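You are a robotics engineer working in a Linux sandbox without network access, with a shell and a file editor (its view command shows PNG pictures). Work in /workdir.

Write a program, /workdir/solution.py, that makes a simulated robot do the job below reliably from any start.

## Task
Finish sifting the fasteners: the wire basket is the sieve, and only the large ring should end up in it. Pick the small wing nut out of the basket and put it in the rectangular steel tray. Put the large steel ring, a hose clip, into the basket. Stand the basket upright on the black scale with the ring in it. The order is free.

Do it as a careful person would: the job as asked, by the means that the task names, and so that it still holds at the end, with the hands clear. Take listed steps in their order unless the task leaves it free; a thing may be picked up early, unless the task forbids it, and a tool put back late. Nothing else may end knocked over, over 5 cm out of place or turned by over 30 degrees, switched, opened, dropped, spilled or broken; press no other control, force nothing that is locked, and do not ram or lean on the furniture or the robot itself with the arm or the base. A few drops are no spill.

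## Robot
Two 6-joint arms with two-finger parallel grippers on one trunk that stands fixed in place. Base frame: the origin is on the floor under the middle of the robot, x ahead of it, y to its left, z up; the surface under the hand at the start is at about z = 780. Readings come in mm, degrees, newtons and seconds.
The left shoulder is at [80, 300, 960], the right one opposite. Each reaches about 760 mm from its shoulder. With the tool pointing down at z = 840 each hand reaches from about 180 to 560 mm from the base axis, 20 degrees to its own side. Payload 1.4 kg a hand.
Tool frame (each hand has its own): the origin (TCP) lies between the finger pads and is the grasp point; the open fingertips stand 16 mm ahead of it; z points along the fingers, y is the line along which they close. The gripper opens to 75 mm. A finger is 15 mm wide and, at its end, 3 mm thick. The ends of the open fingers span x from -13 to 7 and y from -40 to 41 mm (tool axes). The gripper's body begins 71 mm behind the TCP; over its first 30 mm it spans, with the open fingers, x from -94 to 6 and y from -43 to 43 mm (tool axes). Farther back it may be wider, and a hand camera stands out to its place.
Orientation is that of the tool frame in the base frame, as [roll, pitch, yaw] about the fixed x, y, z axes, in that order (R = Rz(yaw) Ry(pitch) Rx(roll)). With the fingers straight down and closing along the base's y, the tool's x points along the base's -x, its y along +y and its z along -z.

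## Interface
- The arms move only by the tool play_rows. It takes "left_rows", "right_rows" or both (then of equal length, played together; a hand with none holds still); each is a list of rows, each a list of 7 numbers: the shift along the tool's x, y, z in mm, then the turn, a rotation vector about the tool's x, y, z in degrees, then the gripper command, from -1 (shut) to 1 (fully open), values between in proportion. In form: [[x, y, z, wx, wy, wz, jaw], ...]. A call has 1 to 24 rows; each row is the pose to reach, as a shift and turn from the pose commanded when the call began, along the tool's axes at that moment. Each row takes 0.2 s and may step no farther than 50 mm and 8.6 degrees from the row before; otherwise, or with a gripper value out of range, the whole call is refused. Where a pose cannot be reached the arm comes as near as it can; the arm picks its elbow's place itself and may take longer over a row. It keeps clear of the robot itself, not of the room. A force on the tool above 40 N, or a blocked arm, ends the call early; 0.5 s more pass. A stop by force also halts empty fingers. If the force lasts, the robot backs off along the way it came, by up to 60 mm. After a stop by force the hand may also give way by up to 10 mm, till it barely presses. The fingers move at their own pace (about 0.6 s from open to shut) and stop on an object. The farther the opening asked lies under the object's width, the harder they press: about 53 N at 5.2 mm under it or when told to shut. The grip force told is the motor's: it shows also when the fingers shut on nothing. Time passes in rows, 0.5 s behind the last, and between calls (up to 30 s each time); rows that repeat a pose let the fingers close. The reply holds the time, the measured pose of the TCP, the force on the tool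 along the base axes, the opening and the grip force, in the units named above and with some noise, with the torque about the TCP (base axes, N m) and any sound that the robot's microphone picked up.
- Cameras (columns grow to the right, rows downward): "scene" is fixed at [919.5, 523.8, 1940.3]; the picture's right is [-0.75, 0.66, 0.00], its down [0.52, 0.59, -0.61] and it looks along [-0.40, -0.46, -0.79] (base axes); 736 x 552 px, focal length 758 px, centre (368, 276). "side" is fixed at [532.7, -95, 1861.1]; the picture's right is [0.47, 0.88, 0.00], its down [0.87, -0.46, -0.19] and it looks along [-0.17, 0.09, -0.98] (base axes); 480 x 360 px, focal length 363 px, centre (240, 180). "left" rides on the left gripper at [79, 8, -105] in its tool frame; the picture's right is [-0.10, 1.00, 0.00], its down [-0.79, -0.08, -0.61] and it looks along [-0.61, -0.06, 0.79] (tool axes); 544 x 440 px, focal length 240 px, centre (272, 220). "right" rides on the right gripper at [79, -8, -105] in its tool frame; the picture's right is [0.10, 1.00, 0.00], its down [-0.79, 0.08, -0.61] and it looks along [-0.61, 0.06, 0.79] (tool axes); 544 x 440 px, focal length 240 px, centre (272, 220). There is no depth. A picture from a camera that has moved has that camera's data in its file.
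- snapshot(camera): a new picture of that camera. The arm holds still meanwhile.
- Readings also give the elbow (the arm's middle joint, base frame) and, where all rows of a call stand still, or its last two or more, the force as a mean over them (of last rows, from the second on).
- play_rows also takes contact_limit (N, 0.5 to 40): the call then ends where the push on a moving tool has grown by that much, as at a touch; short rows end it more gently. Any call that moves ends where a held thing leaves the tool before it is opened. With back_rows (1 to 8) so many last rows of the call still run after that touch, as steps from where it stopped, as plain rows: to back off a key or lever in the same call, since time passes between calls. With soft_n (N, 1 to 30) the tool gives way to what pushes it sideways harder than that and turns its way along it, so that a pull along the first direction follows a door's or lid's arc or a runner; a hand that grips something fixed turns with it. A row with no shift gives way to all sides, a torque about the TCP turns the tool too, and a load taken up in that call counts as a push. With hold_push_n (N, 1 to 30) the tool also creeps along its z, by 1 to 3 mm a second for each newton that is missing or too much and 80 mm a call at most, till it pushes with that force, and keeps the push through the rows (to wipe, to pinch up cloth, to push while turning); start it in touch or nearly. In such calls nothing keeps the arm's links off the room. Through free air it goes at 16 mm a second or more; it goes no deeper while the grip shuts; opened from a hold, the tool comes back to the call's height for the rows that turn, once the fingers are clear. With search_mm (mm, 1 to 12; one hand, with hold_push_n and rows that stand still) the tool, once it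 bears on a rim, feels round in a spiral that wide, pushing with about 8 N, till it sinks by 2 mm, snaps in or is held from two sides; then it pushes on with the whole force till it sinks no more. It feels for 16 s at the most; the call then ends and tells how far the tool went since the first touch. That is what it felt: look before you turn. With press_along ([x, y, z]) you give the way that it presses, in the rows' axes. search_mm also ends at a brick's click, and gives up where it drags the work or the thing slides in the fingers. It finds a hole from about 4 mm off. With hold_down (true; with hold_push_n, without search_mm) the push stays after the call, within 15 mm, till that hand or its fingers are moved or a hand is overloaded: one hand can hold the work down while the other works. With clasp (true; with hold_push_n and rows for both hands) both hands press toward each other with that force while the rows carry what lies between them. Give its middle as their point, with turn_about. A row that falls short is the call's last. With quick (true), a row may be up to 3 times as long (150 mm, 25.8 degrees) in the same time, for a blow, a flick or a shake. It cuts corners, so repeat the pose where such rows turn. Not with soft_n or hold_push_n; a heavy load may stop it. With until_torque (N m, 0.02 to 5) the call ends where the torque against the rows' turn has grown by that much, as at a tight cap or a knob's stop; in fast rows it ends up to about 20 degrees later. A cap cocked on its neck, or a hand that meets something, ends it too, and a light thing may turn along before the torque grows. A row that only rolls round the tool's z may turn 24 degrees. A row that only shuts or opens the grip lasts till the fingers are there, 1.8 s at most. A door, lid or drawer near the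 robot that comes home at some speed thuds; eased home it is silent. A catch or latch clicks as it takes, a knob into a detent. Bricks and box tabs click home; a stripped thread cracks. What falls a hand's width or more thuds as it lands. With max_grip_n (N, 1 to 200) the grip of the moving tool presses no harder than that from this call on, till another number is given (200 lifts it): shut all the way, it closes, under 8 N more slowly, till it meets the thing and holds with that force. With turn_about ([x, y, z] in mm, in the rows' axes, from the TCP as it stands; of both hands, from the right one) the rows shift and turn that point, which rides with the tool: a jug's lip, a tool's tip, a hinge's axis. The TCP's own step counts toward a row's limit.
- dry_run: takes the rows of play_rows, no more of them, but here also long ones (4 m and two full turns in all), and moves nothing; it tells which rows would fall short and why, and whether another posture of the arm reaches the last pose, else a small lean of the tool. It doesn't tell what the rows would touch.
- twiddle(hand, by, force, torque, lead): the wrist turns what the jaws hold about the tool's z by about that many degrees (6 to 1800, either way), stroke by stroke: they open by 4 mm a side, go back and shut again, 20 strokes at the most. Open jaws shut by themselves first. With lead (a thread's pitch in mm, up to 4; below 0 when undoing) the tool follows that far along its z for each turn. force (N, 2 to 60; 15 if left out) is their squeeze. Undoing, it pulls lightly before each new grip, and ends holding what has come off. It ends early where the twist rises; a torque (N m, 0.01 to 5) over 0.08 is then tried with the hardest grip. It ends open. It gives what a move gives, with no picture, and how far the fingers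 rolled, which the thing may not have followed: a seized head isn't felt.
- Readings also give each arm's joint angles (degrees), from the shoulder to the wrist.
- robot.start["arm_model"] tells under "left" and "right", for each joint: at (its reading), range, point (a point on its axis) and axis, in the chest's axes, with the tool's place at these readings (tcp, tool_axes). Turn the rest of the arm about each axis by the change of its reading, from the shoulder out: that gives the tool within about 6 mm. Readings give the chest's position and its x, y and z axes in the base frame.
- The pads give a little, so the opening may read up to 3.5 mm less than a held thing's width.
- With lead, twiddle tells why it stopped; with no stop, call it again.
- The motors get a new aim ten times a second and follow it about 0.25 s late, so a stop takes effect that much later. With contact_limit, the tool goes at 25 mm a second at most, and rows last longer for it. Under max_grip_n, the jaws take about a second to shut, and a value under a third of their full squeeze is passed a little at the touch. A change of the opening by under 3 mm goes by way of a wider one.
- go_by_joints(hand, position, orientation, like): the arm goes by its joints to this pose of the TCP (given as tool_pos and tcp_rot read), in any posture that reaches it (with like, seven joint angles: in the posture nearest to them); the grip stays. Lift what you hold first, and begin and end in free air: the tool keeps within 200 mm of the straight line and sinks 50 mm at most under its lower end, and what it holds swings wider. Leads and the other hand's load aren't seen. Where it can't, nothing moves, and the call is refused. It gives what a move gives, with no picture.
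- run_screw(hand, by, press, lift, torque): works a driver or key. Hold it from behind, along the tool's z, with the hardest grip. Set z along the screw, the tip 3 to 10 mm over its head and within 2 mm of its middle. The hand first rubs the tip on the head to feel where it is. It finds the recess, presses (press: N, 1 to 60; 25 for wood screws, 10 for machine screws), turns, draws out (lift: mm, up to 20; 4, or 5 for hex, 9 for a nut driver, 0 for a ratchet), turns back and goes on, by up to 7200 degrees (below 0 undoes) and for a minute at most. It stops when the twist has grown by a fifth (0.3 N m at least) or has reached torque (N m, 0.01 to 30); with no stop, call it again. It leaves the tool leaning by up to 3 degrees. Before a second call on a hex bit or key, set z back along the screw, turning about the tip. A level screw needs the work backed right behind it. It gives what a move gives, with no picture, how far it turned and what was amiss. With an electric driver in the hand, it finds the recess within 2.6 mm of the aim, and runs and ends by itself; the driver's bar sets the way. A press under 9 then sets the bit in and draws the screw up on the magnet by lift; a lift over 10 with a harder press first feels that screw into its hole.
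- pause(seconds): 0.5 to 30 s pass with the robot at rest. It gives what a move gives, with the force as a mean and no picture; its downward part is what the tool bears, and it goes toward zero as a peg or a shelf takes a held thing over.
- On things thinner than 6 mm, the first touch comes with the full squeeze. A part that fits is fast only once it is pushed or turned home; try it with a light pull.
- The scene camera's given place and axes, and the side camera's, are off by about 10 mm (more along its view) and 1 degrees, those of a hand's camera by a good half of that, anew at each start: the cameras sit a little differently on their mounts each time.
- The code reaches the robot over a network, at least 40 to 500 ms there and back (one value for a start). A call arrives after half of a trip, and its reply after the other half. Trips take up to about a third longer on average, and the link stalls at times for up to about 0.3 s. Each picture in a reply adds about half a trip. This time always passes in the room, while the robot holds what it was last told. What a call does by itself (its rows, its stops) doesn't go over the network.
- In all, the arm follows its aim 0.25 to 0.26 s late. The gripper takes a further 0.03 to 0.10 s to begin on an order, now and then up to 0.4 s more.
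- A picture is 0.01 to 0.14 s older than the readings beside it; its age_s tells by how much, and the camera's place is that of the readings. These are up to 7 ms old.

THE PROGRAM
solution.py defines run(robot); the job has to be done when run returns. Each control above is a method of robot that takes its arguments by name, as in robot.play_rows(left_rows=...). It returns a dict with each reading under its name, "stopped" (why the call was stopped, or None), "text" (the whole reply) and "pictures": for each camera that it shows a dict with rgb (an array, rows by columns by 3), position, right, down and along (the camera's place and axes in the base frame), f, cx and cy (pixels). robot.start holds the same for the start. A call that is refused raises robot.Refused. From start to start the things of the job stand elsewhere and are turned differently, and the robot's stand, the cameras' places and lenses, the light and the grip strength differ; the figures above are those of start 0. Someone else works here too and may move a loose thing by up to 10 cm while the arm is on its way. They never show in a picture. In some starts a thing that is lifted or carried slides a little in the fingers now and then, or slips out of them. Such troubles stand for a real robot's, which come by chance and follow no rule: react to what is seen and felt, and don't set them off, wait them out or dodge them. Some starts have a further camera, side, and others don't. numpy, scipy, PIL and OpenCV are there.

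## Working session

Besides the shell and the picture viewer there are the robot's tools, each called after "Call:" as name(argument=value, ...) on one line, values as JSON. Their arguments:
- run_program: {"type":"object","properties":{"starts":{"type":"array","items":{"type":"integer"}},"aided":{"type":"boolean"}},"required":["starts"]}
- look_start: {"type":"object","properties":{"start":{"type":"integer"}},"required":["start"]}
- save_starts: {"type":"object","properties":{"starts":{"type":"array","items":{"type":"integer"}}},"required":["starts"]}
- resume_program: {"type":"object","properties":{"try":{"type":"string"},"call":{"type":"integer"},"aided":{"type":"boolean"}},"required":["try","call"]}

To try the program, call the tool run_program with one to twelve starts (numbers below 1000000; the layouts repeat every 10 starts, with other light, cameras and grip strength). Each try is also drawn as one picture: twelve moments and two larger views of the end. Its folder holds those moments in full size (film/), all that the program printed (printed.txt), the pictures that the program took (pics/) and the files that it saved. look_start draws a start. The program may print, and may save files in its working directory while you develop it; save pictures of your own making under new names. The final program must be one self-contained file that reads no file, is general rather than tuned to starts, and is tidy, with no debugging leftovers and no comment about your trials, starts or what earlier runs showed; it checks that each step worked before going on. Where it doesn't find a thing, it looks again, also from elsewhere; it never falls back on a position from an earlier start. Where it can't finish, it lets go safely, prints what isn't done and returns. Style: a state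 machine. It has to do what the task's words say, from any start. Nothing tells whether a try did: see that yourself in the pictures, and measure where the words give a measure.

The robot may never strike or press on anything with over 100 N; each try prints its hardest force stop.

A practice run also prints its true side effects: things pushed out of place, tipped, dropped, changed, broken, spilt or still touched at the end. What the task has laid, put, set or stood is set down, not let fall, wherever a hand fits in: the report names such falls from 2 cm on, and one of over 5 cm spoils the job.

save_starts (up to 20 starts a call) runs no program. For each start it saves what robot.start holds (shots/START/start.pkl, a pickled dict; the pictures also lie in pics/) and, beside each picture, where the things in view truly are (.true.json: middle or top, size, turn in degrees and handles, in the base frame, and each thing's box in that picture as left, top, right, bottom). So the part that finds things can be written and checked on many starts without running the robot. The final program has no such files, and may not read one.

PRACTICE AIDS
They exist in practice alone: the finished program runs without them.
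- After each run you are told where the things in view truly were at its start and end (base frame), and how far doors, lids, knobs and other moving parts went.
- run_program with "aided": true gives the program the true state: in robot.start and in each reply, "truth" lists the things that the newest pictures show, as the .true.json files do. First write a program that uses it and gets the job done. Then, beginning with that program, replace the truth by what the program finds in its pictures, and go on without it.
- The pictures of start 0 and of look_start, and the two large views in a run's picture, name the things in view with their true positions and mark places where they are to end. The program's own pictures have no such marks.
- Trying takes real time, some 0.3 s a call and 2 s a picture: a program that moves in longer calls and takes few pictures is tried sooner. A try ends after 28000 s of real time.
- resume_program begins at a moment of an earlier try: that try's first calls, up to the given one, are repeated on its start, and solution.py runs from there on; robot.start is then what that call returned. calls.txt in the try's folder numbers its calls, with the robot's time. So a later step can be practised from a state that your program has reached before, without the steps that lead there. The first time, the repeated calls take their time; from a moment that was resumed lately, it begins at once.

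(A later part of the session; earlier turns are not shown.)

Call:
run_program(starts=[5,6,7,8,9,10,11,13,16,17], aided=true)

```text
start 5: the program ran to its end; ended at 177 s after 128 calls; force stops 0; side effects: none; picture: runs/011_start5/film.png
truly, at the start (base frame, mm): wing nut middle [400.0, 0.0, 798.0], turned -90.0 degrees; drain tray middle [438.0, -259.0, 791.0], turned -97.0 degrees; hose clip middle [252.0, 161.0, 786.0], turned -22.0 degrees; wire basket middle [400.0, 0.0, 811.0], turned -90.0 degrees; parts scale pan top [438.0, 220.0, 798.0], turned -90.0 degrees; parts scale tare button middle [334.0, 165.0, 799.0], slid to -0.0 (shut 0.0, open 2.0); parts scale middle [420.0, 220.0, 789.0], turned -90.0 degrees; rusty flat bar middle [768.0, -240.0, 785.0], turned -152.0 degrees; pale bristled brush middle [793.0, -274.0, 841.0], turned 54.0 degrees; dark bristled brush middle [815.0, -401.0, 786.0], turned 163.0 degrees; rag middle [608.0, -652.0, 783.0], its own corners [[497.0, -552.0, 783.0], [506.0, -756.0, 783.0], [711.0, -748.0, 783.0], [703.0, -544.0, 784.0]], 100% lying open
truly, at the end (base frame, mm): wing nut middle [438.0, -262.0, 794.0], turned -90.0 degrees; drain tray middle [438.0, -259.0, 791.0], turned -97.0 degrees; hose clip middle [437.0, 222.0, 812.0], turned -98.0 degrees; wire basket middle [440.0, 222.0, 829.0], turned -89.0 degrees; parts scale pan top [438.0, 220.0, 798.0], turned -90.0 degrees; parts scale middle [420.0, 220.0, 789.0], turned -90.0 degrees; vice jaw middle [220.0, -740.0, 850.0], slid to 0.0 (shut 0.0, open 80.0); vice screw bar middle [145.0, -740.0, 826.0], turned to 0.0 degrees (shut 0.0, open 200.0); sooty piston middle [645.0, 450.0, 819.0], turned -50.0 degrees
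truly, parts that move: parts scale tare button slides from 0 (shut) to 2 (open) mm: -0 at the start, -0 to -0 on the way, -0 at the end; vice jaw slides from 0 (shut) to 80 (open) mm: 0 at the start, 0 to 0 on the way, 0 at the end; vice screw bar turns from 0 (shut) to 200 (open) degrees: 0 at the start, 0 to 0 on the way, 0 at the end
[128] done: the wing nut in the tray
[128] done: the ring in the basket
[128] done: the basket upright on the scale
calls 128 views 31 t 177 cpu 25

start 6: the program ran to its end; ended at 238 s after 138 calls; force stops 0; side effects: none; picture: runs/011_start6/film.png
truly, at the start (base frame, mm): wing nut middle [450.0, 0.0, 798.0], turned -90.0 degrees; drain tray middle [396.0, -302.0, 791.0], turned -95.0 degrees; hose clip middle [358.0, -64.0, 786.0], turned 84.0 degrees; wire basket middle [450.0, 0.0, 811.0], turned -90.0 degrees; parts scale pan top [488.0, 220.0, 798.0], turned -90.0 degrees; parts scale tare button middle [384.0, 165.0, 799.0], slid to -0.0 (shut 0.0, open 2.0); parts scale middle [470.0, 220.0, 789.0], turned -90.0 degrees
truly, at the end (base frame, mm): wing nut middle [395.0, -307.0, 794.0], turned -106.0 degrees; drain tray middle [395.0, -302.0, 791.0], turned -95.0 degrees; hose clip middle [497.0, 220.0, 812.0], turned 79.0 degrees; wire basket middle [490.0, 220.0, 829.0], turned -90.0 degrees; parts scale pan top [488.0, 220.0, 798.0], turned -90.0 degrees; parts scale tare button middle [384.0, 165.0, 799.0], slid to -0.0 (shut 0.0, open 2.0); parts scale middle [470.0, 220.0, 789.0], turned -90.0 degrees; vice jaw middle [269.0, -740.0, 850.0], slid to 0.0 (shut 0.0, open 80.0); vice screw bar middle [195.0, -740.0, 826.0], turned to 0.0 degrees (shut 0.0, open 200.0)
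truly, parts that move: parts scale tare button slides from 0 (shut) to 2 (open) mm: -0 at the start, -0 to -0 on the way, -0 at the end; vice jaw slides from 0 (shut) to 80 (open) mm: 0 at the start, 0 to 0 on the way, 0 at the end; vice screw bar turns from 0 (shut) to 200 (open) degrees: 0 at the start, 0 to 0 on the way, 0 at the end
[52] grasp: the ring has moved
[138] done: the wing nut in the tray
[138] done: the ring in the basket
[138] done: the basket upright on the scale
calls 138 views 33 t 238 cpu 20

start 7: the program ran to its end; ended at 202 s after 133 calls; force stops 0; side effects: none; picture: runs/011_start7/film.png
truly, at the start (base frame, mm): wing nut middle [450.0, -50.0, 798.0], turned -90.0 degrees; drain tray middle [520.0, -326.0, 791.0], turned 42.0 degrees; hose clip middle [299.0, 51.0, 786.0], turned 37.0 degrees; wire basket middle [450.0, -50.0, 811.0], turned -90.0 degrees; parts scale pan top [488.0, 170.0, 798.0], turned -90.0 degrees; parts scale tare button middle [384.0, 115.0, 799.0], slid to -0.0 (shut 0.0, open 2.0); parts scale middle [470.0, 170.0, 789.0], turned -90.0 degrees
truly, at the end (base frame, mm): wing nut middle [520.0, -330.0, 794.0], turned -103.0 degrees; drain tray middle [520.0, -326.0, 791.0], turned 42.0 degrees; hose clip middle [499.0, 169.0, 812.0], turned 75.0 degrees; wire basket middle [492.0, 171.0, 829.0], turned -90.0 degrees; parts scale pan top [488.0, 170.0, 798.0], turned -90.0 degrees; parts scale tare button middle [384.0, 115.0, 799.0], slid to -0.0 (shut 0.0, open 2.0); parts scale middle [470.0, 170.0, 789.0], turned -90.0 degrees; vice jaw middle [269.0, -790.0, 850.0], slid to 0.0 (shut 0.0, open 80.0); vice screw bar middle [195.0, -790.0, 826.0], turned to 0.0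 degrees (shut 0.0, open 200.0)
truly, parts that move: parts scale tare button slides from 0 (shut) to 2 (open) mm: -0 at the start, -0 to -0 on the way, -0 at the end; vice jaw slides from 0 (shut) to 80 (open) mm: 0 at the start, 0 to 0 on the way, 0 at the end; vice screw bar turns from 0 (shut) to 200 (open) degrees: 0 at the start, 0 to 0 on the way, 0 at the end
[133] done: the wing nut in the tray
[133] done: the ring in the basket
[133] done: the basket upright on the scale
calls 133 views 31 t 201 cpu 21

start 8: the program ran to its end; ended at 162 s after 127 calls; force stops 0; side effects: none; picture: runs/011_start8/film.png
truly, at the start (base frame, mm): wing nut middle [500.0, -50.0, 798.0], turned -90.0 degrees; drain tray middle [442.0, -304.0, 791.0], turned -1.0 degrees; hose clip middle [391.0, -117.0, 786.0], turned 132.0 degrees; wire basket middle [500.0, -50.0, 811.0], turned -90.0 degrees; parts scale pan top [538.0, 170.0, 798.0], turned -90.0 degrees; parts scale tare button middle [434.0, 115.0, 799.0], slid to -0.0 (shut 0.0, open 2.0); parts scale middle [520.0, 170.0, 789.0], turned -90.0 degrees
truly, at the end (base frame, mm): wing nut middle [446.0, -301.0, 794.0], turned -89.0 degrees; drain tray middle [442.0, -304.0, 791.0], turned -1.0 degrees; hose clip middle [544.0, 176.0, 812.0], turned 91.0 degrees; wire basket middle [539.0, 173.0, 829.0], turned -88.0 degrees; parts scale pan top [538.0, 170.0, 798.0], turned -90.0 degrees; parts scale tare button middle [434.0, 115.0, 799.0], slid to -0.0 (shut 0.0, open 2.0); parts scale middle [520.0, 170.0, 789.0], turned -90.0 degrees
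truly, parts that move: parts scale tare button slides from 0 (shut) to 2 (open) mm: -0 at the start, -0 to -0 on the way, -0 at the end
[127] done: the wing nut in the tray
[127] done: the ring in the basket
[127] done: the basket upright on the scale
calls 127 views 30 t 162 cpu 20

start 9: the program ran to its end; ended at 186 s after 126 calls; force stops 0; side effects: none; picture: runs/011_start9/film.png
truly, at the start (base frame, mm): wing nut middle [500.0, -50.0, 798.0], turned -90.0 degrees; drain tray middle [454.0, -299.0, 791.0], turned 89.0 degrees; hose clip middle [381.0, -92.0, 786.0], turned -75.0 degrees; wire basket middle [500.0, -50.0, 811.0], turned -90.0 degrees; parts scale pan top [538.0, 170.0, 798.0], turned -90.0 degrees; parts scale tare button middle [434.0, 115.0, 799.0], slid to -0.0 (shut 0.0, open 2.0); parts scale middle [520.0, 170.0, 789.0], turned -90.0 degrees
truly, at the end (base frame, mm): wing nut middle [453.0, -315.0, 794.0], turned -93.0 degrees; drain tray middle [454.0, -299.0, 791.0], turned 89.0 degrees; hose clip middle [540.0, 171.0, 812.0], turned -82.0 degrees; wire basket middle [541.0, 170.0, 829.0], turned -88.0 degrees; parts scale pan top [538.0, 170.0, 798.0], turned -90.0 degrees; parts scale tare button middle [434.0, 115.0, 799.0], slid to -0.0 (shut 0.0, open 2.0); parts scale middle [520.0, 170.0, 789.0], turned -90.0 degrees; vice jaw middle [319.0, -790.0, 850.0], slid to 0.0 (shut 0.0, open 80.0); vice screw bar middle [245.0, -790.0, 826.0], turned to 0.0 degrees (shut 0.0, open 200.0)
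truly, parts that move: parts scale tare button slides from 0 (shut) to 2 (open) mm: -0 at the start, -0 to -0 on the way, -0 at the end; vice jaw slides from 0 (shut) to 80 (open) mm: 0 at the start, 0 to 0 on the way, 0 at the end; vice screw bar turns from 0 (shut) to 200 (open) degrees: 0 at the start, 0 to 0 on the way, 0 at the end
[126] done: the wing nut in the tray
[126] done: the ring in the basket
[126] done: the basket upright on the scale
calls 126 views 30 t 186 cpu 23

start 10: the program ran to its end; ended at 194 s after 140 calls; force stops 0; side effects: none; picture: runs/011_start10/film.png
truly, at the start (base frame, mm): wing nut middle [450.0, -50.0, 798.0], turned -90.0 degrees; drain tray middle [501.0, -278.0, 791.0], turned 10.0 degrees; hose clip middle [322.0, -34.0, 786.0], turned -12.0 degrees; wire basket middle [450.0, -50.0, 811.0], turned -90.0 degrees; parts scale pan top [488.0, 170.0, 798.0], turned -90.0 degrees; parts scale tare button middle [384.0, 115.0, 799.0], slid to -0.0 (shut 0.0, open 2.0); parts scale middle [470.0, 170.0, 789.0], turned -90.0 degrees
truly, at the end (base frame, mm): wing nut middle [501.0, -282.0, 794.0], turned -104.0 degrees; drain tray middle [501.0, -278.0, 791.0], turned 10.0 degrees; hose clip middle [486.0, 172.0, 812.0], turned -97.0 degrees; wire basket middle [489.0, 172.0, 829.0], turned -89.0 degrees; parts scale pan top [488.0, 170.0, 798.0], turned -90.0 degrees; parts scale tare button middle [384.0, 115.0, 799.0], slid to -0.0 (shut 0.0, open 2.0); parts scale middle [470.0, 170.0, 789.0], turned -90.0 degrees; vice jaw middle [269.0, -790.0, 850.0], slid to 0.0 (shut 0.0, open 80.0)
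truly, parts that move: parts scale tare button slides from 0 (shut) to 2 (open) mm: -0 at the start, -0 to -0 on the way, -0 at the end; vice jaw slides from 0 (shut) to 80 (open) mm: 0 at the start, 0 to 0 on the way, 0 at the end
[52] grasp: the ring has moved
[140] done: the wing nut in the tray
[140] done: the ring in the basket
[140] done: the basket upright on the scale
calls 140 views 33 t 194 cpu 26

start 11: the program ran to its end; ended at 593 s after 253 calls; force stops 0; side effects: none; picture: runs/011_start11/film.png
truly, at the start (base frame, mm): wing nut middle [450.0, 0.0, 798.0], turned -90.0 degrees; drain tray middle [372.0, -209.0, 791.0], turned -174.0 degrees; hose clip middle [326.0, -25.0, 786.0], turned 17.0 degrees; wire basket middle [450.0, 0.0, 811.0], turned -90.0 degrees; parts scale pan top [488.0, 220.0, 798.0], turned -90.0 degrees; parts scale middle [470.0, 220.0, 789.0], turned -90.0 degrees; parts scale tare button middle [384.0, 165.0, 799.0], slid to -0.0 (shut 0.0, open 2.0); rusty flat bar middle [818.0, -240.0, 785.0], turned -152.0 degrees; rag middle [658.0, -652.0, 783.0], its own corners [[547.0, -552.0, 783.0], [556.0, -756.0, 783.0], [761.0, -748.0, 783.0], [753.0, -544.0, 784.0]], 100% lying open
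truly, at the end (base frame, mm): wing nut middle [455.0, 17.0, 796.0], turned -92.0 degrees; drain tray middle [372.0, -209.0, 791.0], turned -174.0 degrees; hose clip middle [372.0, -50.0, 786.0], turned 149.0 degrees; wire basket middle [455.0, 11.0, 811.0], turned -92.0 degrees; parts scale pan top [488.0, 220.0, 798.0], turned -90.0 degrees; parts scale tare button middle [384.0, 165.0, 799.0], slid to -0.0 (shut 0.0, open 2.0); parts scale middle [470.0, 220.0, 789.0], turned -90.0 degrees; vice jaw middle [270.0, -740.0, 850.0], slid to 0.0 (shut 0.0, open 80.0); vice screw bar middle [195.0, -740.0, 826.0], turned to 0.0 degrees (shut 0.0, open 200.0)
truly, parts that move: parts scale tare button slides from 0 (shut) to 2 (open) mm: -0 at the start, -0 to -0 on the way, -0 at the end; vice jaw slides from 0 (shut) to 80 (open) mm: 0 at the start, 0 to 0 on the way, 0 at the end; vice screw bar turns from 0 (shut) to 200 (open) degrees: 0 at the start, 0 to 0 on the way, 0 at the end
[14] approach: the hand cannot get at the nut
[20] approach: the hand cannot get at the nut
[26] approach: the hand cannot get at the nut
[32] approach: the hand cannot get at the nut
[47] grasp: the fingers missed the ring
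[64] grasp: the fingers missed the ring
[82] grasp: the fingers missed the ring
[100] grasp: the fingers missed the ring
[131] carry: the scale is not where it was
[168] carry: the scale is not where it was
[206] carry: the scale is not where it was
[239] carry: the scale is not where it was
[253] NOT done: the wing nut in the tray
[253] NOT done: the ring in the basket
[253] NOT done: the basket upright on the scale
calls 253 views 51 t 592 cpu 325

start 13: the program ran to its end; ended at 184 s after 136 calls; force stops 0; side effects: none; picture: runs/011_start13/film.png
truly, at the start (base frame, mm): wing nut middle [500.0, 50.0, 798.0], turned -90.0 degrees; drain tray middle [464.0, -224.0, 791.0], turned -167.0 degrees; hose clip middle [375.0, -16.0, 786.0], turned -85.0 degrees; wire basket middle [500.0, 50.0, 811.0], turned -90.0 degrees; parts scale pan top [538.0, 270.0, 798.0], turned -90.0 degrees; parts scale tare button middle [434.0, 215.0, 799.0], slid to -0.0 (shut 0.0, open 2.0); parts scale middle [520.0, 270.0, 789.0], turned -90.0 degrees
truly, at the end (base frame, mm): wing nut middle [464.0, -229.0, 794.0], turned -90.0 degrees; drain tray middle [464.0, -224.0, 791.0], turned -167.0 degrees; hose clip middle [537.0, 269.0, 812.0], turned -84.0 degrees; wire basket middle [540.0, 268.0, 829.0], turned -89.0 degrees; parts scale pan top [538.0, 270.0, 798.0], turned -90.0 degrees; parts scale tare button middle [434.0, 215.0, 799.0], slid to -0.0 (shut 0.0, open 2.0); vice jaw middle [319.0, -690.0, 850.0], slid to 0.0 (shut 0.0, open 80.0); vice screw bar middle [245.0, -690.0, 826.0], turned to 0.0 degrees (shut 0.0, open 200.0); parts scale middle [520.0, 270.0, 789.0], turned -90.0 degrees
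truly, parts that move: parts scale tare button slides from 0 (shut) to 2 (open) mm: -0 at the start, -0 to -0 on the way, -0 at the end; vice jaw slides from 0 (shut) to 80 (open) mm: 0 at the start, 0 to 0 on the way, 0 at the end; vice screw bar turns from 0 (shut) to 200 (open) degrees: 0 at the start, 0 to 0 on the way, 0 at the end
[136] done: the wing nut in the tray
[136] done: the ring in the basket
[136] done: the basket upright on the scale
calls 136 views 30 t 184 cpu 24

start 16: the program ran to its end; ended at 195 s after 140 calls; force stops 0; side effects: none; picture: runs/011_start16/film.png
truly, at the start (base frame, mm): wing nut middle [450.0, 0.0, 798.0], turned -90.0 degrees; drain tray middle [396.0, -302.0, 791.0], turned -95.0 degrees; hose clip middle [358.0, -64.0, 786.0], turned 84.0 degrees; wire basket middle [450.0, 0.0, 811.0], turned -90.0 degrees; parts scale pan top [488.0, 220.0, 798.0], turned -90.0 degrees; parts scale tare button middle [384.0, 165.0, 799.0], slid to -0.0 (shut 0.0, open 2.0); parts scale middle [470.0, 220.0, 789.0], turned -90.0 degrees
truly, at the end (base frame, mm): wing nut middle [394.0, -307.0, 794.0], turned -104.0 degrees; drain tray middle [396.0, -302.0, 791.0], turned -95.0 degrees; hose clip middle [496.0, 221.0, 812.0], turned 97.0 degrees; wire basket middle [489.0, 221.0, 829.0], turned -89.0 degrees; parts scale pan top [488.0, 220.0, 798.0], turned -90.0 degrees; parts scale tare button middle [384.0, 165.0, 799.0], slid to -0.0 (shut 0.0, open 2.0); parts scale middle [470.0, 220.0, 789.0], turned -90.0 degrees; vice jaw middle [270.0, -740.0, 850.0], slid to 0.0 (shut 0.0, open 80.0)
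truly, parts that move: parts scale tare button slides from 0 (shut) to 2 (open) mm: -0 at the start, -0 to -0 on the way, -0 at the end; vice jaw slides from 0 (shut) to 80 (open) mm: 0 at the start, 0 to 0 on the way, 0 at the end
[54] grasp: the ring has moved
[140] done: the wing nut in the tray
[140] done: the ring in the basket
[140] done: the basket upright on the scale
calls 140 views 33 t 194 cpu 21

start 17: the program ran to its end; ended at 220 s after 132 calls; force stops 0; side effects: none; picture: runs/011_start17/film.png
truly, at the start (base frame, mm): wing nut middle [450.0, -50.0, 798.0], turned -90.0 degrees; drain tray middle [520.0, -326.0, 791.0], turned 42.0 degrees; hose clip middle [299.0, 51.0, 786.0], turned 37.0 degrees; wire basket middle [450.0, -50.0, 811.0], turned -90.0 degrees; parts scale pan top [488.0, 170.0, 798.0], turned -90.0 degrees; parts scale tare button middle [384.0, 115.0, 799.0], slid to -0.0 (shut 0.0, open 2.0); parts scale middle [470.0, 170.0, 789.0], turned -90.0 degrees
truly, at the end (base frame, mm): wing nut middle [519.0, -328.0, 794.0], turned -91.0 degrees; drain tray middle [520.0, -326.0, 791.0], turned 42.0 degrees; hose clip middle [496.0, 171.0, 812.0], turned 83.0 degrees; wire basket middle [490.0, 172.0, 829.0], turned -90.0 degrees; parts scale pan top [488.0, 170.0, 798.0], turned -90.0 degrees; parts scale tare button middle [384.0, 115.0, 799.0], slid to -0.0 (shut 0.0, open 2.0); parts scale middle [470.0, 170.0, 789.0], turned -90.0 degrees; vice jaw middle [269.0, -790.0, 850.0], slid to 0.0 (shut 0.0, open 80.0); vice screw bar middle [195.0, -790.0, 826.0], turned to 0.0 degrees (shut 0.0, open 200.0)
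truly, parts that move: parts scale tare button slides from 0 (shut) to 2 (open) mm: -0 at the start, -0 to -0 on the way, -0 at the end; vice jaw slides from 0 (shut) to 80 (open) mm: 0 at the start, 0 to 0 on the way, 0 at the end; vice screw bar turns from 0 (shut) to 200 (open) degrees: 0 at the start, 0 to 0 on the way, 0 at the end
[132] done: the wing nut in the tray
[132] done: the ring in the basket
[132] done: the basket upright on the scale
calls 132 views 30 t 220 cpu 24
```

```bash
cd /workdir && ls && wc -l src/*.py dev_log.py && cat mk.sh && cat runs/011_start11/log.txt | head -150
```

```text
bak
bcases.pkl
cams.pkl
dev_log.py
ed.py
kin.py
ld.py
lib.py
mk.sh
mont.py
old_45_parts.py
pics
probe.py
probe2.py
probe3.py
runs
sc.npy
shots
solution.py
src
start0
sv.py
t1.py
t10.py
t11.py
t12.py
t13.py
t14.py
t15.py
t16.py
t17.py
t2.py
t3.py
t4.py
t5.py
t6.py
t7.py
t8.py
t9.py
view
vis0.py
   86 src/10_geometry.py
  102 src/20_shapes.py
  185 src/30_view.py
   67 src/40_find.py
   94 src/45_nut.py
  195 src/50_arm.py
   96 src/60_plan.py
  106 src/65_world.py
   79 src/70_jobs.py
  250 src/80_task.py
   60 dev_log.py
 1320 total
#!/bin/bash
cd /workdir
if [ "$1" = final ]; then cat src/*.py > solution.py; else cat src/*.py dev_log.py $1 > solution.py; fi
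python -c "exec(open('solution.py').read())" && wc -l solution.py
[0 0s] == survey:None
[0 0s] guesses basket [array([451.,  -1.])]
[0 0s] guesses tray [array([ 375., -205.]), array([385.,  -5.])]
[0 0s] guesses scale [array([ 380., -207.])]
[0 0s] guesses ring [array([328., -21.]), array([ 406., -107.])]
[0 0s] == next_job:None
[0 0s] == inspect:nut
[3 7s] view#0 right [383.2 -40.3 993.6] open 75.0
[3 7s]    see basket 0.78 [445.2  10.1 779.9] yaw 88 tilt 3.0 err [-4.8 10.1] tyaw -90.0
[3 7s] learn right [-0.2  2.3 -2.9] -0.0
[5 10s] view#1 right [439.7 -17.4 937.1] open 75.0
[5 10s]    see basket 0.82 [451.8   1.1 780.7] yaw 90 tilt 0.2 err [1.8 1.1] tyaw -90.0
[5 10s] learn right [ 0.   2.3 -3.1] -0.6
[7 12s] view#2 right [452.3 -16.2 910.7] open 75.0
[7 12s]    see basket 0.80 [451.5   0.7 780.4] yaw 90 tilt 0.1 err [1.5 0.7] tyaw -90.0
[7 12s]    see nut 0.48 [450.7   0.8 792.7] yaw 100 tilt 0.0 err [0.7 0.8] tyaw -90.0
[7 12s]    see tray 0.32 [ 376.5 -204.1  780. ] yaw 5 tilt 0.0 err [4.5 4.9] tyaw -174.0
[9 19s] view#3 right [ 331.9 -242.7 1014.7] open 75.0
[9 19s]    see tray 0.66 [ 371.  -211.4  780. ] yaw 6 tilt 0.0 err [-1.  -2.4] tyaw -174.0
[9 19s] == approach:nut
[12 55s] view#4 left [382.7  40.4 994.9] open 75.0
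[12 55s]    see basket 0.80 [468.9 -32.3 802.4] yaw 88 tilt 7.5 err [ 18.9 -32.3] tyaw -90.0
[12 55s] learn left [ 7.5  0.3 -1.9] -9.5
[14 58s] view#5 left [455.6   8.3 934.8] open 75.0
[14 58s]    see basket 0.81 [465.7 -24.2 793.1] yaw 90 tilt 2.8 err [ 15.7 -24.2] tyaw -90.0
[14 58s] learn left [10.4  0.4 -1.7] -21.5
[14 58s] >> approach: the hand cannot get at the nut
[14 58s] == recover:nut
[14 58s] == inspect:nut
[16 75s] view#6 left [481.4   8.1 918.6] open 75.0
[16 75s]    see basket 0.88 [448.8 -13.3 771.7] yaw 90 tilt 2.7 err [ -1.2 -13.3] tyaw -90.0
[16 75s]    see nut 0.52 [448.5 -14.  784. ] yaw 83 tilt 0.0 err [ -1.5 -14. ] tyaw -90.0
[16 75s]    see tray 0.33 [ 370.6 -210.6  780. ] yaw 5 tilt 0.0 err [-1.4 -1.6] tyaw -174.0
[19 82s] view#7 right [ 320.2 -250.1 1014.1] open 75.0
[19 82s]    see tray 0.66 [ 370.5 -209.6  780. ] yaw 6 tilt 0.0 err [-1.5 -0.6] tyaw -174.0
[19 82s] == approach:nut
[20 115s] >> approach: the hand cannot get at the nut
[20 115s] == recover:nut
[20 115s] == inspect:nut
[22 133s] view#8 left [466.3   9.3 915.5] open 75.0
[22 133s]    see basket 0.81 [446.1 -16.1 771.7] yaw 90 tilt 2.4 err [ -3.9 -16.1] tyaw -90.0
[22 133s]    see nut 0.42 [447.4 -15.9 784. ] yaw 96 tilt 0.0 err [ -2.6 -15.9] tyaw -90.0
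[22 133s]    see tray 0.43 [ 366.5 -211.8  780. ] yaw 5 tilt 0.0 err [-5.5 -2.8] tyaw -174.0
[25 140s] view#9 right [ 320.8 -248.8 1013.7] open 75.0
[25 140s]    see tray 0.65 [ 370.6 -209.6  780. ] yaw 6 tilt 0.0 err [-1.4 -0.6] tyaw -174.0
[25 140s] == approach:nut
[26 172s] >> approach: the hand cannot get at the nut
[26 172s] == recover:nut
[26 172s] == inspect:nut
[28 190s] view#10 left [466.1   5.6 911.3] open 75.0
[28 190s]    see basket 0.82 [447.1 -16.6 772.4] yaw 90 tilt 2.3 err [ -2.9 -16.6] tyaw -90.0
[28 190s]    see nut 0.45 [448.3 -16.9 784.6] yaw 96 tilt 0.0 err [ -1.7 -16.9] tyaw -90.0
[28 190s]    see tray 0.43 [ 367.2 -211.1  780. ] yaw 5 tilt 0.0 err [-4.8 -2.1] tyaw -174.0
[31 197s] view#11 right [ 321.  -249.9 1015.1] open 75.0
[31 197s]    see tray 0.66 [ 370.4 -209.5  780. ] yaw 6 tilt 0.0 err [-1.6 -0.5] tyaw -174.0
[31 197s] == approach:nut
[32 229s] >> approach: the hand cannot get at the nut
[32 229s] == recover:nut
[32 229s] == inspect:nut
[34 246s] view#12 left [467.7   6.  913.9] open 75.0
[34 246s]    see basket 0.81 [449.6 -18.3 774.5] yaw 90 tilt 1.7 err [ -0.4 -18.3] tyaw -90.0
[34 246s]    see nut 0.46 [450.7 -18.7 786.8] yaw 96 tilt 0.0 err [  0.7 -18.7] tyaw -90.0
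[34 246s]    see tray 0.44 [ 370.6 -215.5  780. ] yaw 5 tilt 0.0 err [-1.4 -6.5] tyaw -174.0
[34 246s] == next_job:nut
[34 246s] == inspect:ring
[36 249s] view#13 left [365.   -6.5 926. ] open 75.0
[36 249s]    see basket 0.77 [438.6 -13.8 760.2] yaw 89 tilt 2.7 err [-11.4 -13.8] tyaw -90.0
[36 249s]    see ring 0.85 [311.6 -33.2 780. ] yaw -65 tilt 0.0 err [-14.4  -8.2] tyaw 17.0
[36 249s]    see basket 0.77 [438.6 -13.8 760.2] yaw 89 tilt 2.7 err [-11.4 -13.8] tyaw -90.0
[36 249s] == approach:ring
[39 257s] view#14 left [311.6 -33.5 881.5] open 63.9
[39 257s]    see basket 0.74 [439.5 -23.  770.3] yaw 90 tilt 2.6 err [-10.5 -23. ] tyaw -90.0
[39 257s]    see ring 0.66 [312.2 -38.4 780. ] yaw -65 tilt 0.0 err [-13.8 -13.4] tyaw 17.0
[39 257s] == grasp:ring cost 4
[41 261s] lower left 4.5 xy [-0.3 -0. ] ang 0.8 lean 10 yaw -65 85.6/1.5 66.5/2.4
[42 261s] view#15 left [310.3 -37.3 846.4] open 63.9
[42 261s]    see basket 0.62 [439.8 -25.7 770.2] yaw 90 tilt 2.7 err [-10.2 -25.7] tyaw -90.0
[42 261s]    see ring 0.68 [311.8 -39.8 780. ] yaw -65 tilt 0.0 err [-14.2 -14.8] tyaw 17.0
[46 267s] lower left 0.5 xy [0.1 0.3] ang 0.8 lean 10 yaw -65 49.8/1.2 31.7/1.3 23.3/2.0 18.5/2.2
[47 267s]    truth ring [330.0, -25.0, 786.0] 15.0 0
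[47 268s] jaw 0 -> 0.0
[47 268s] >> grasp: the fingers missed the ring
[47 268s] == recover:ring
[48 270s] jaw 58 -> 57.5
[50 273s] glide err [ 0.4  0.5 -1.3] 55.2/-2.8 103.7/-2.5
[50 273s] == inspect:ring
[53 280s] view#16 left [347.5 -26.3 934.7] open 74.5
[53 280s]    see basket 0.77 [439.4 -12.6 761.2] yaw 90 tilt 2.6 err [-10.6 -12.6] tyaw -90.0
[53 280s]    see ring 0.81 [314.9 -33.  780. ] yaw -65 tilt 0.0 err [-15.1  -9. ] tyaw 16.0
[53 280s]    see basket 0.77 [439.4 -12.6 761.2] yaw 90 tilt 2.6 err [-10.6 -12.6] tyaw -90.0
[53 280s] == approach:ring
[56 288s] view#17 left [314.4 -33.3 880.3] open 63.6
[56 288s]    see basket 0.74 [439.3 -23.  770.4] yaw 90 tilt 2.7 err [-10.7 -23. ] tyaw -90.0
[56 288s]    see ring 0.74 [315.9 -37.8 780. ] yaw -70 tilt 0.0 err [-14.1 -13.8] tyaw 16.0
[56 288s] == grasp:ring cost 4
[58 292s] lower left 5.8 xy [0.4 0. ] ang 0.7 lean 10 yaw -70 84.8/2.4 67.8/2.5
[59 292s] view#18 left [314.6 -36.3 847.7] open 63.6
[59 292s]    see basket 0.66 [439.8 -25.8 770.2] yaw 90 tilt 2.6 err [-10.2 -25.8] tyaw -90.0
[59 292s]    see ring 0.65 [316.1 -39.1 780. ] yaw -70 tilt 0.0 err [-13.9 -15.1] tyaw 16.0
[63 297s] lower left 0.3 xy [-0.6  0. ] ang 0.6 lean 10 yaw -70 49.7/1.1 32.1/1.7 22.5/2.3 18.3/1.8
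[64 297s]    truth ring [335.0, -24.0, 786.0] 13.0 0
[64 299s] jaw 0 -> 0.0
[64 299s] >> grasp: the fingers missed the ring
[64 299s] == recover:ring
[65 299s]    truth ring [342.0, -14.0, 786.0] -1.0 0
[65 301s] jaw 58 -> 58.1
[67 304s] glide err [ 2.1 -0.6 -0.9] 55.3/-3.1 104.1/-1.8
[67 304s] == inspect:ring
[70 310s] view#19 left [352.  -24.4 934.6] open 75.0
[70 310s]    see basket 0.76 [439.5 -12.4 761.2] yaw 90 tilt 2.7 err [-10.5 -12.4] tyaw -90.0
[70 310s]    see ring 0.86 [327.6 -21.1 780. ] yaw -85 tilt 0.0 err [-14.4  -9.1] tyaw 2.0
[70 310s]    see basket 0.77 [439.5 -12.4 761.2] yaw 90 tilt 2.7 err [-10.5 -12.4] tyaw -90.0
[70 310s] == approach:ring
[73 316s] view#20 left [328.3 -22.1 881.9] open 63.9
[73 316s]    see basket 0.76 [440.  -22.9 769.1] yaw 90 tilt 2.6 err [-10.  -22.9] tyaw -90.0
[73 316s]    see ring 0.71 [331.  -24.7 780. ] yaw -80 tilt 0.0 err [-11.  -12.7] tyaw 2.0
[73 316s] == grasp:ring cost 5
[76 321s] lower left -4.1 xy [-0.1  0.4] ang 0.7 lean 10 yaw -80 84.6/0.2 68.1/1.4 57.9/2.0
[77 321s] view#21 left [329.3 -22.9 837.8] open 63.9
[77 321s]    see basket 0.67 [442.  -23.3 769.5] yaw 90 tilt 2.8 err [ -8.  -23.3] tyaw -90.0
[77 321s]    see ring 0.72 [332.6 -24.2 780. ] yaw -80 tilt 0.0 err [ -9.4 -12.2] tyaw 2.0
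[81 327s] lower left -0.3 xy [0.2 0.2] ang 0.6 lean 10 yaw -80 40.1/1.5 25.8/1.4 20.3/1.7 17.7/1.6
[82 327s]    truth ring [344.0, -18.0, 786.0] 12.0 0
[82 328s] jaw 0 -> 0.0
[82 328s] >> grasp: the fingers missed the ring
[82 328s] == recover:ring
[83 330s] jaw 58 -> 57.6
[85 333s] glide err [ 1.3 -0.7 -1.6] 54.1/-3.3 103.4/-2.6
[85 333s] == inspect:ring
[88 340s] view#22 left [370.3   0.8 931.6] open 74.6
[88 340s]    see basket 0.77 [440.1 -11.5 760.1] yaw 90 tilt 3.0 err [ -9.9 -11.5] tyaw -90.0
[88 340s]    see ring 0.83 [330.6 -21.9 780. ] yaw -70 tilt 0.0 err [-13.4  -3.9] tyaw 12.0
[88 340s]    see basket 0.77 [440.1 -11.5 760.1] yaw 90 tilt 2.9 err [ -9.9 -11.5] tyaw -90.0
[88 340s] == approach:ring
[91 347s] view#23 left [330.7 -22.1 880. ] open 63.8
[91 347s]    see basket 0.73 [440.3 -22.1 769.9] yaw 90 tilt 2.7 err [ -9.7 -22.1] tyaw -90.0
[91 347s]    see ring 0.74 [331.7 -30.2 780. ] yaw -75 tilt 0.0 err [-12.3 -12.2] tyaw 12.0
[91 347s] == grasp:ring cost 4
[93 350s] lower left 5.6 xy [-0.1  1. ] ang 0.9 lean 10 yaw -75 85.3/1.2 67.6/1.5
[94 350s] view#24 left [330.5 -28.  847.7] open 63.8
[94 350s]    see basket 0.69 [440.7 -25.6 769.9] yaw 90 tilt 2.7 err [ -9.3 -25.6] tyaw -90.0
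[94 350s]    see ring 0.74 [331.9 -32.3 780. ] yaw -75 tilt 0.0 err [-12.1 -14.3] tyaw 12.0
[99 357s] lower left -0.4 xy [-0.1 -0.6] ang 0.9 lean 10 yaw -75 49.6/2.2 30.6/0.9 22.8/2.5 19.6/2.0 17.6/2.0
[100 357s]    truth ring [374.0, -49.0, 786.0] 148.0 0
[100 359s] jaw 0 -> 0.0
[100 359s] >> grasp: the fingers missed the ring
[100 359s] == recover:ring
[101 361s] jaw 58 -> 58.0
[103 364s] glide err [ 1.3  0.8 -2.1] 55.3/-2.3 102.9/-3.3
[103 364s] == inspect:ring
```

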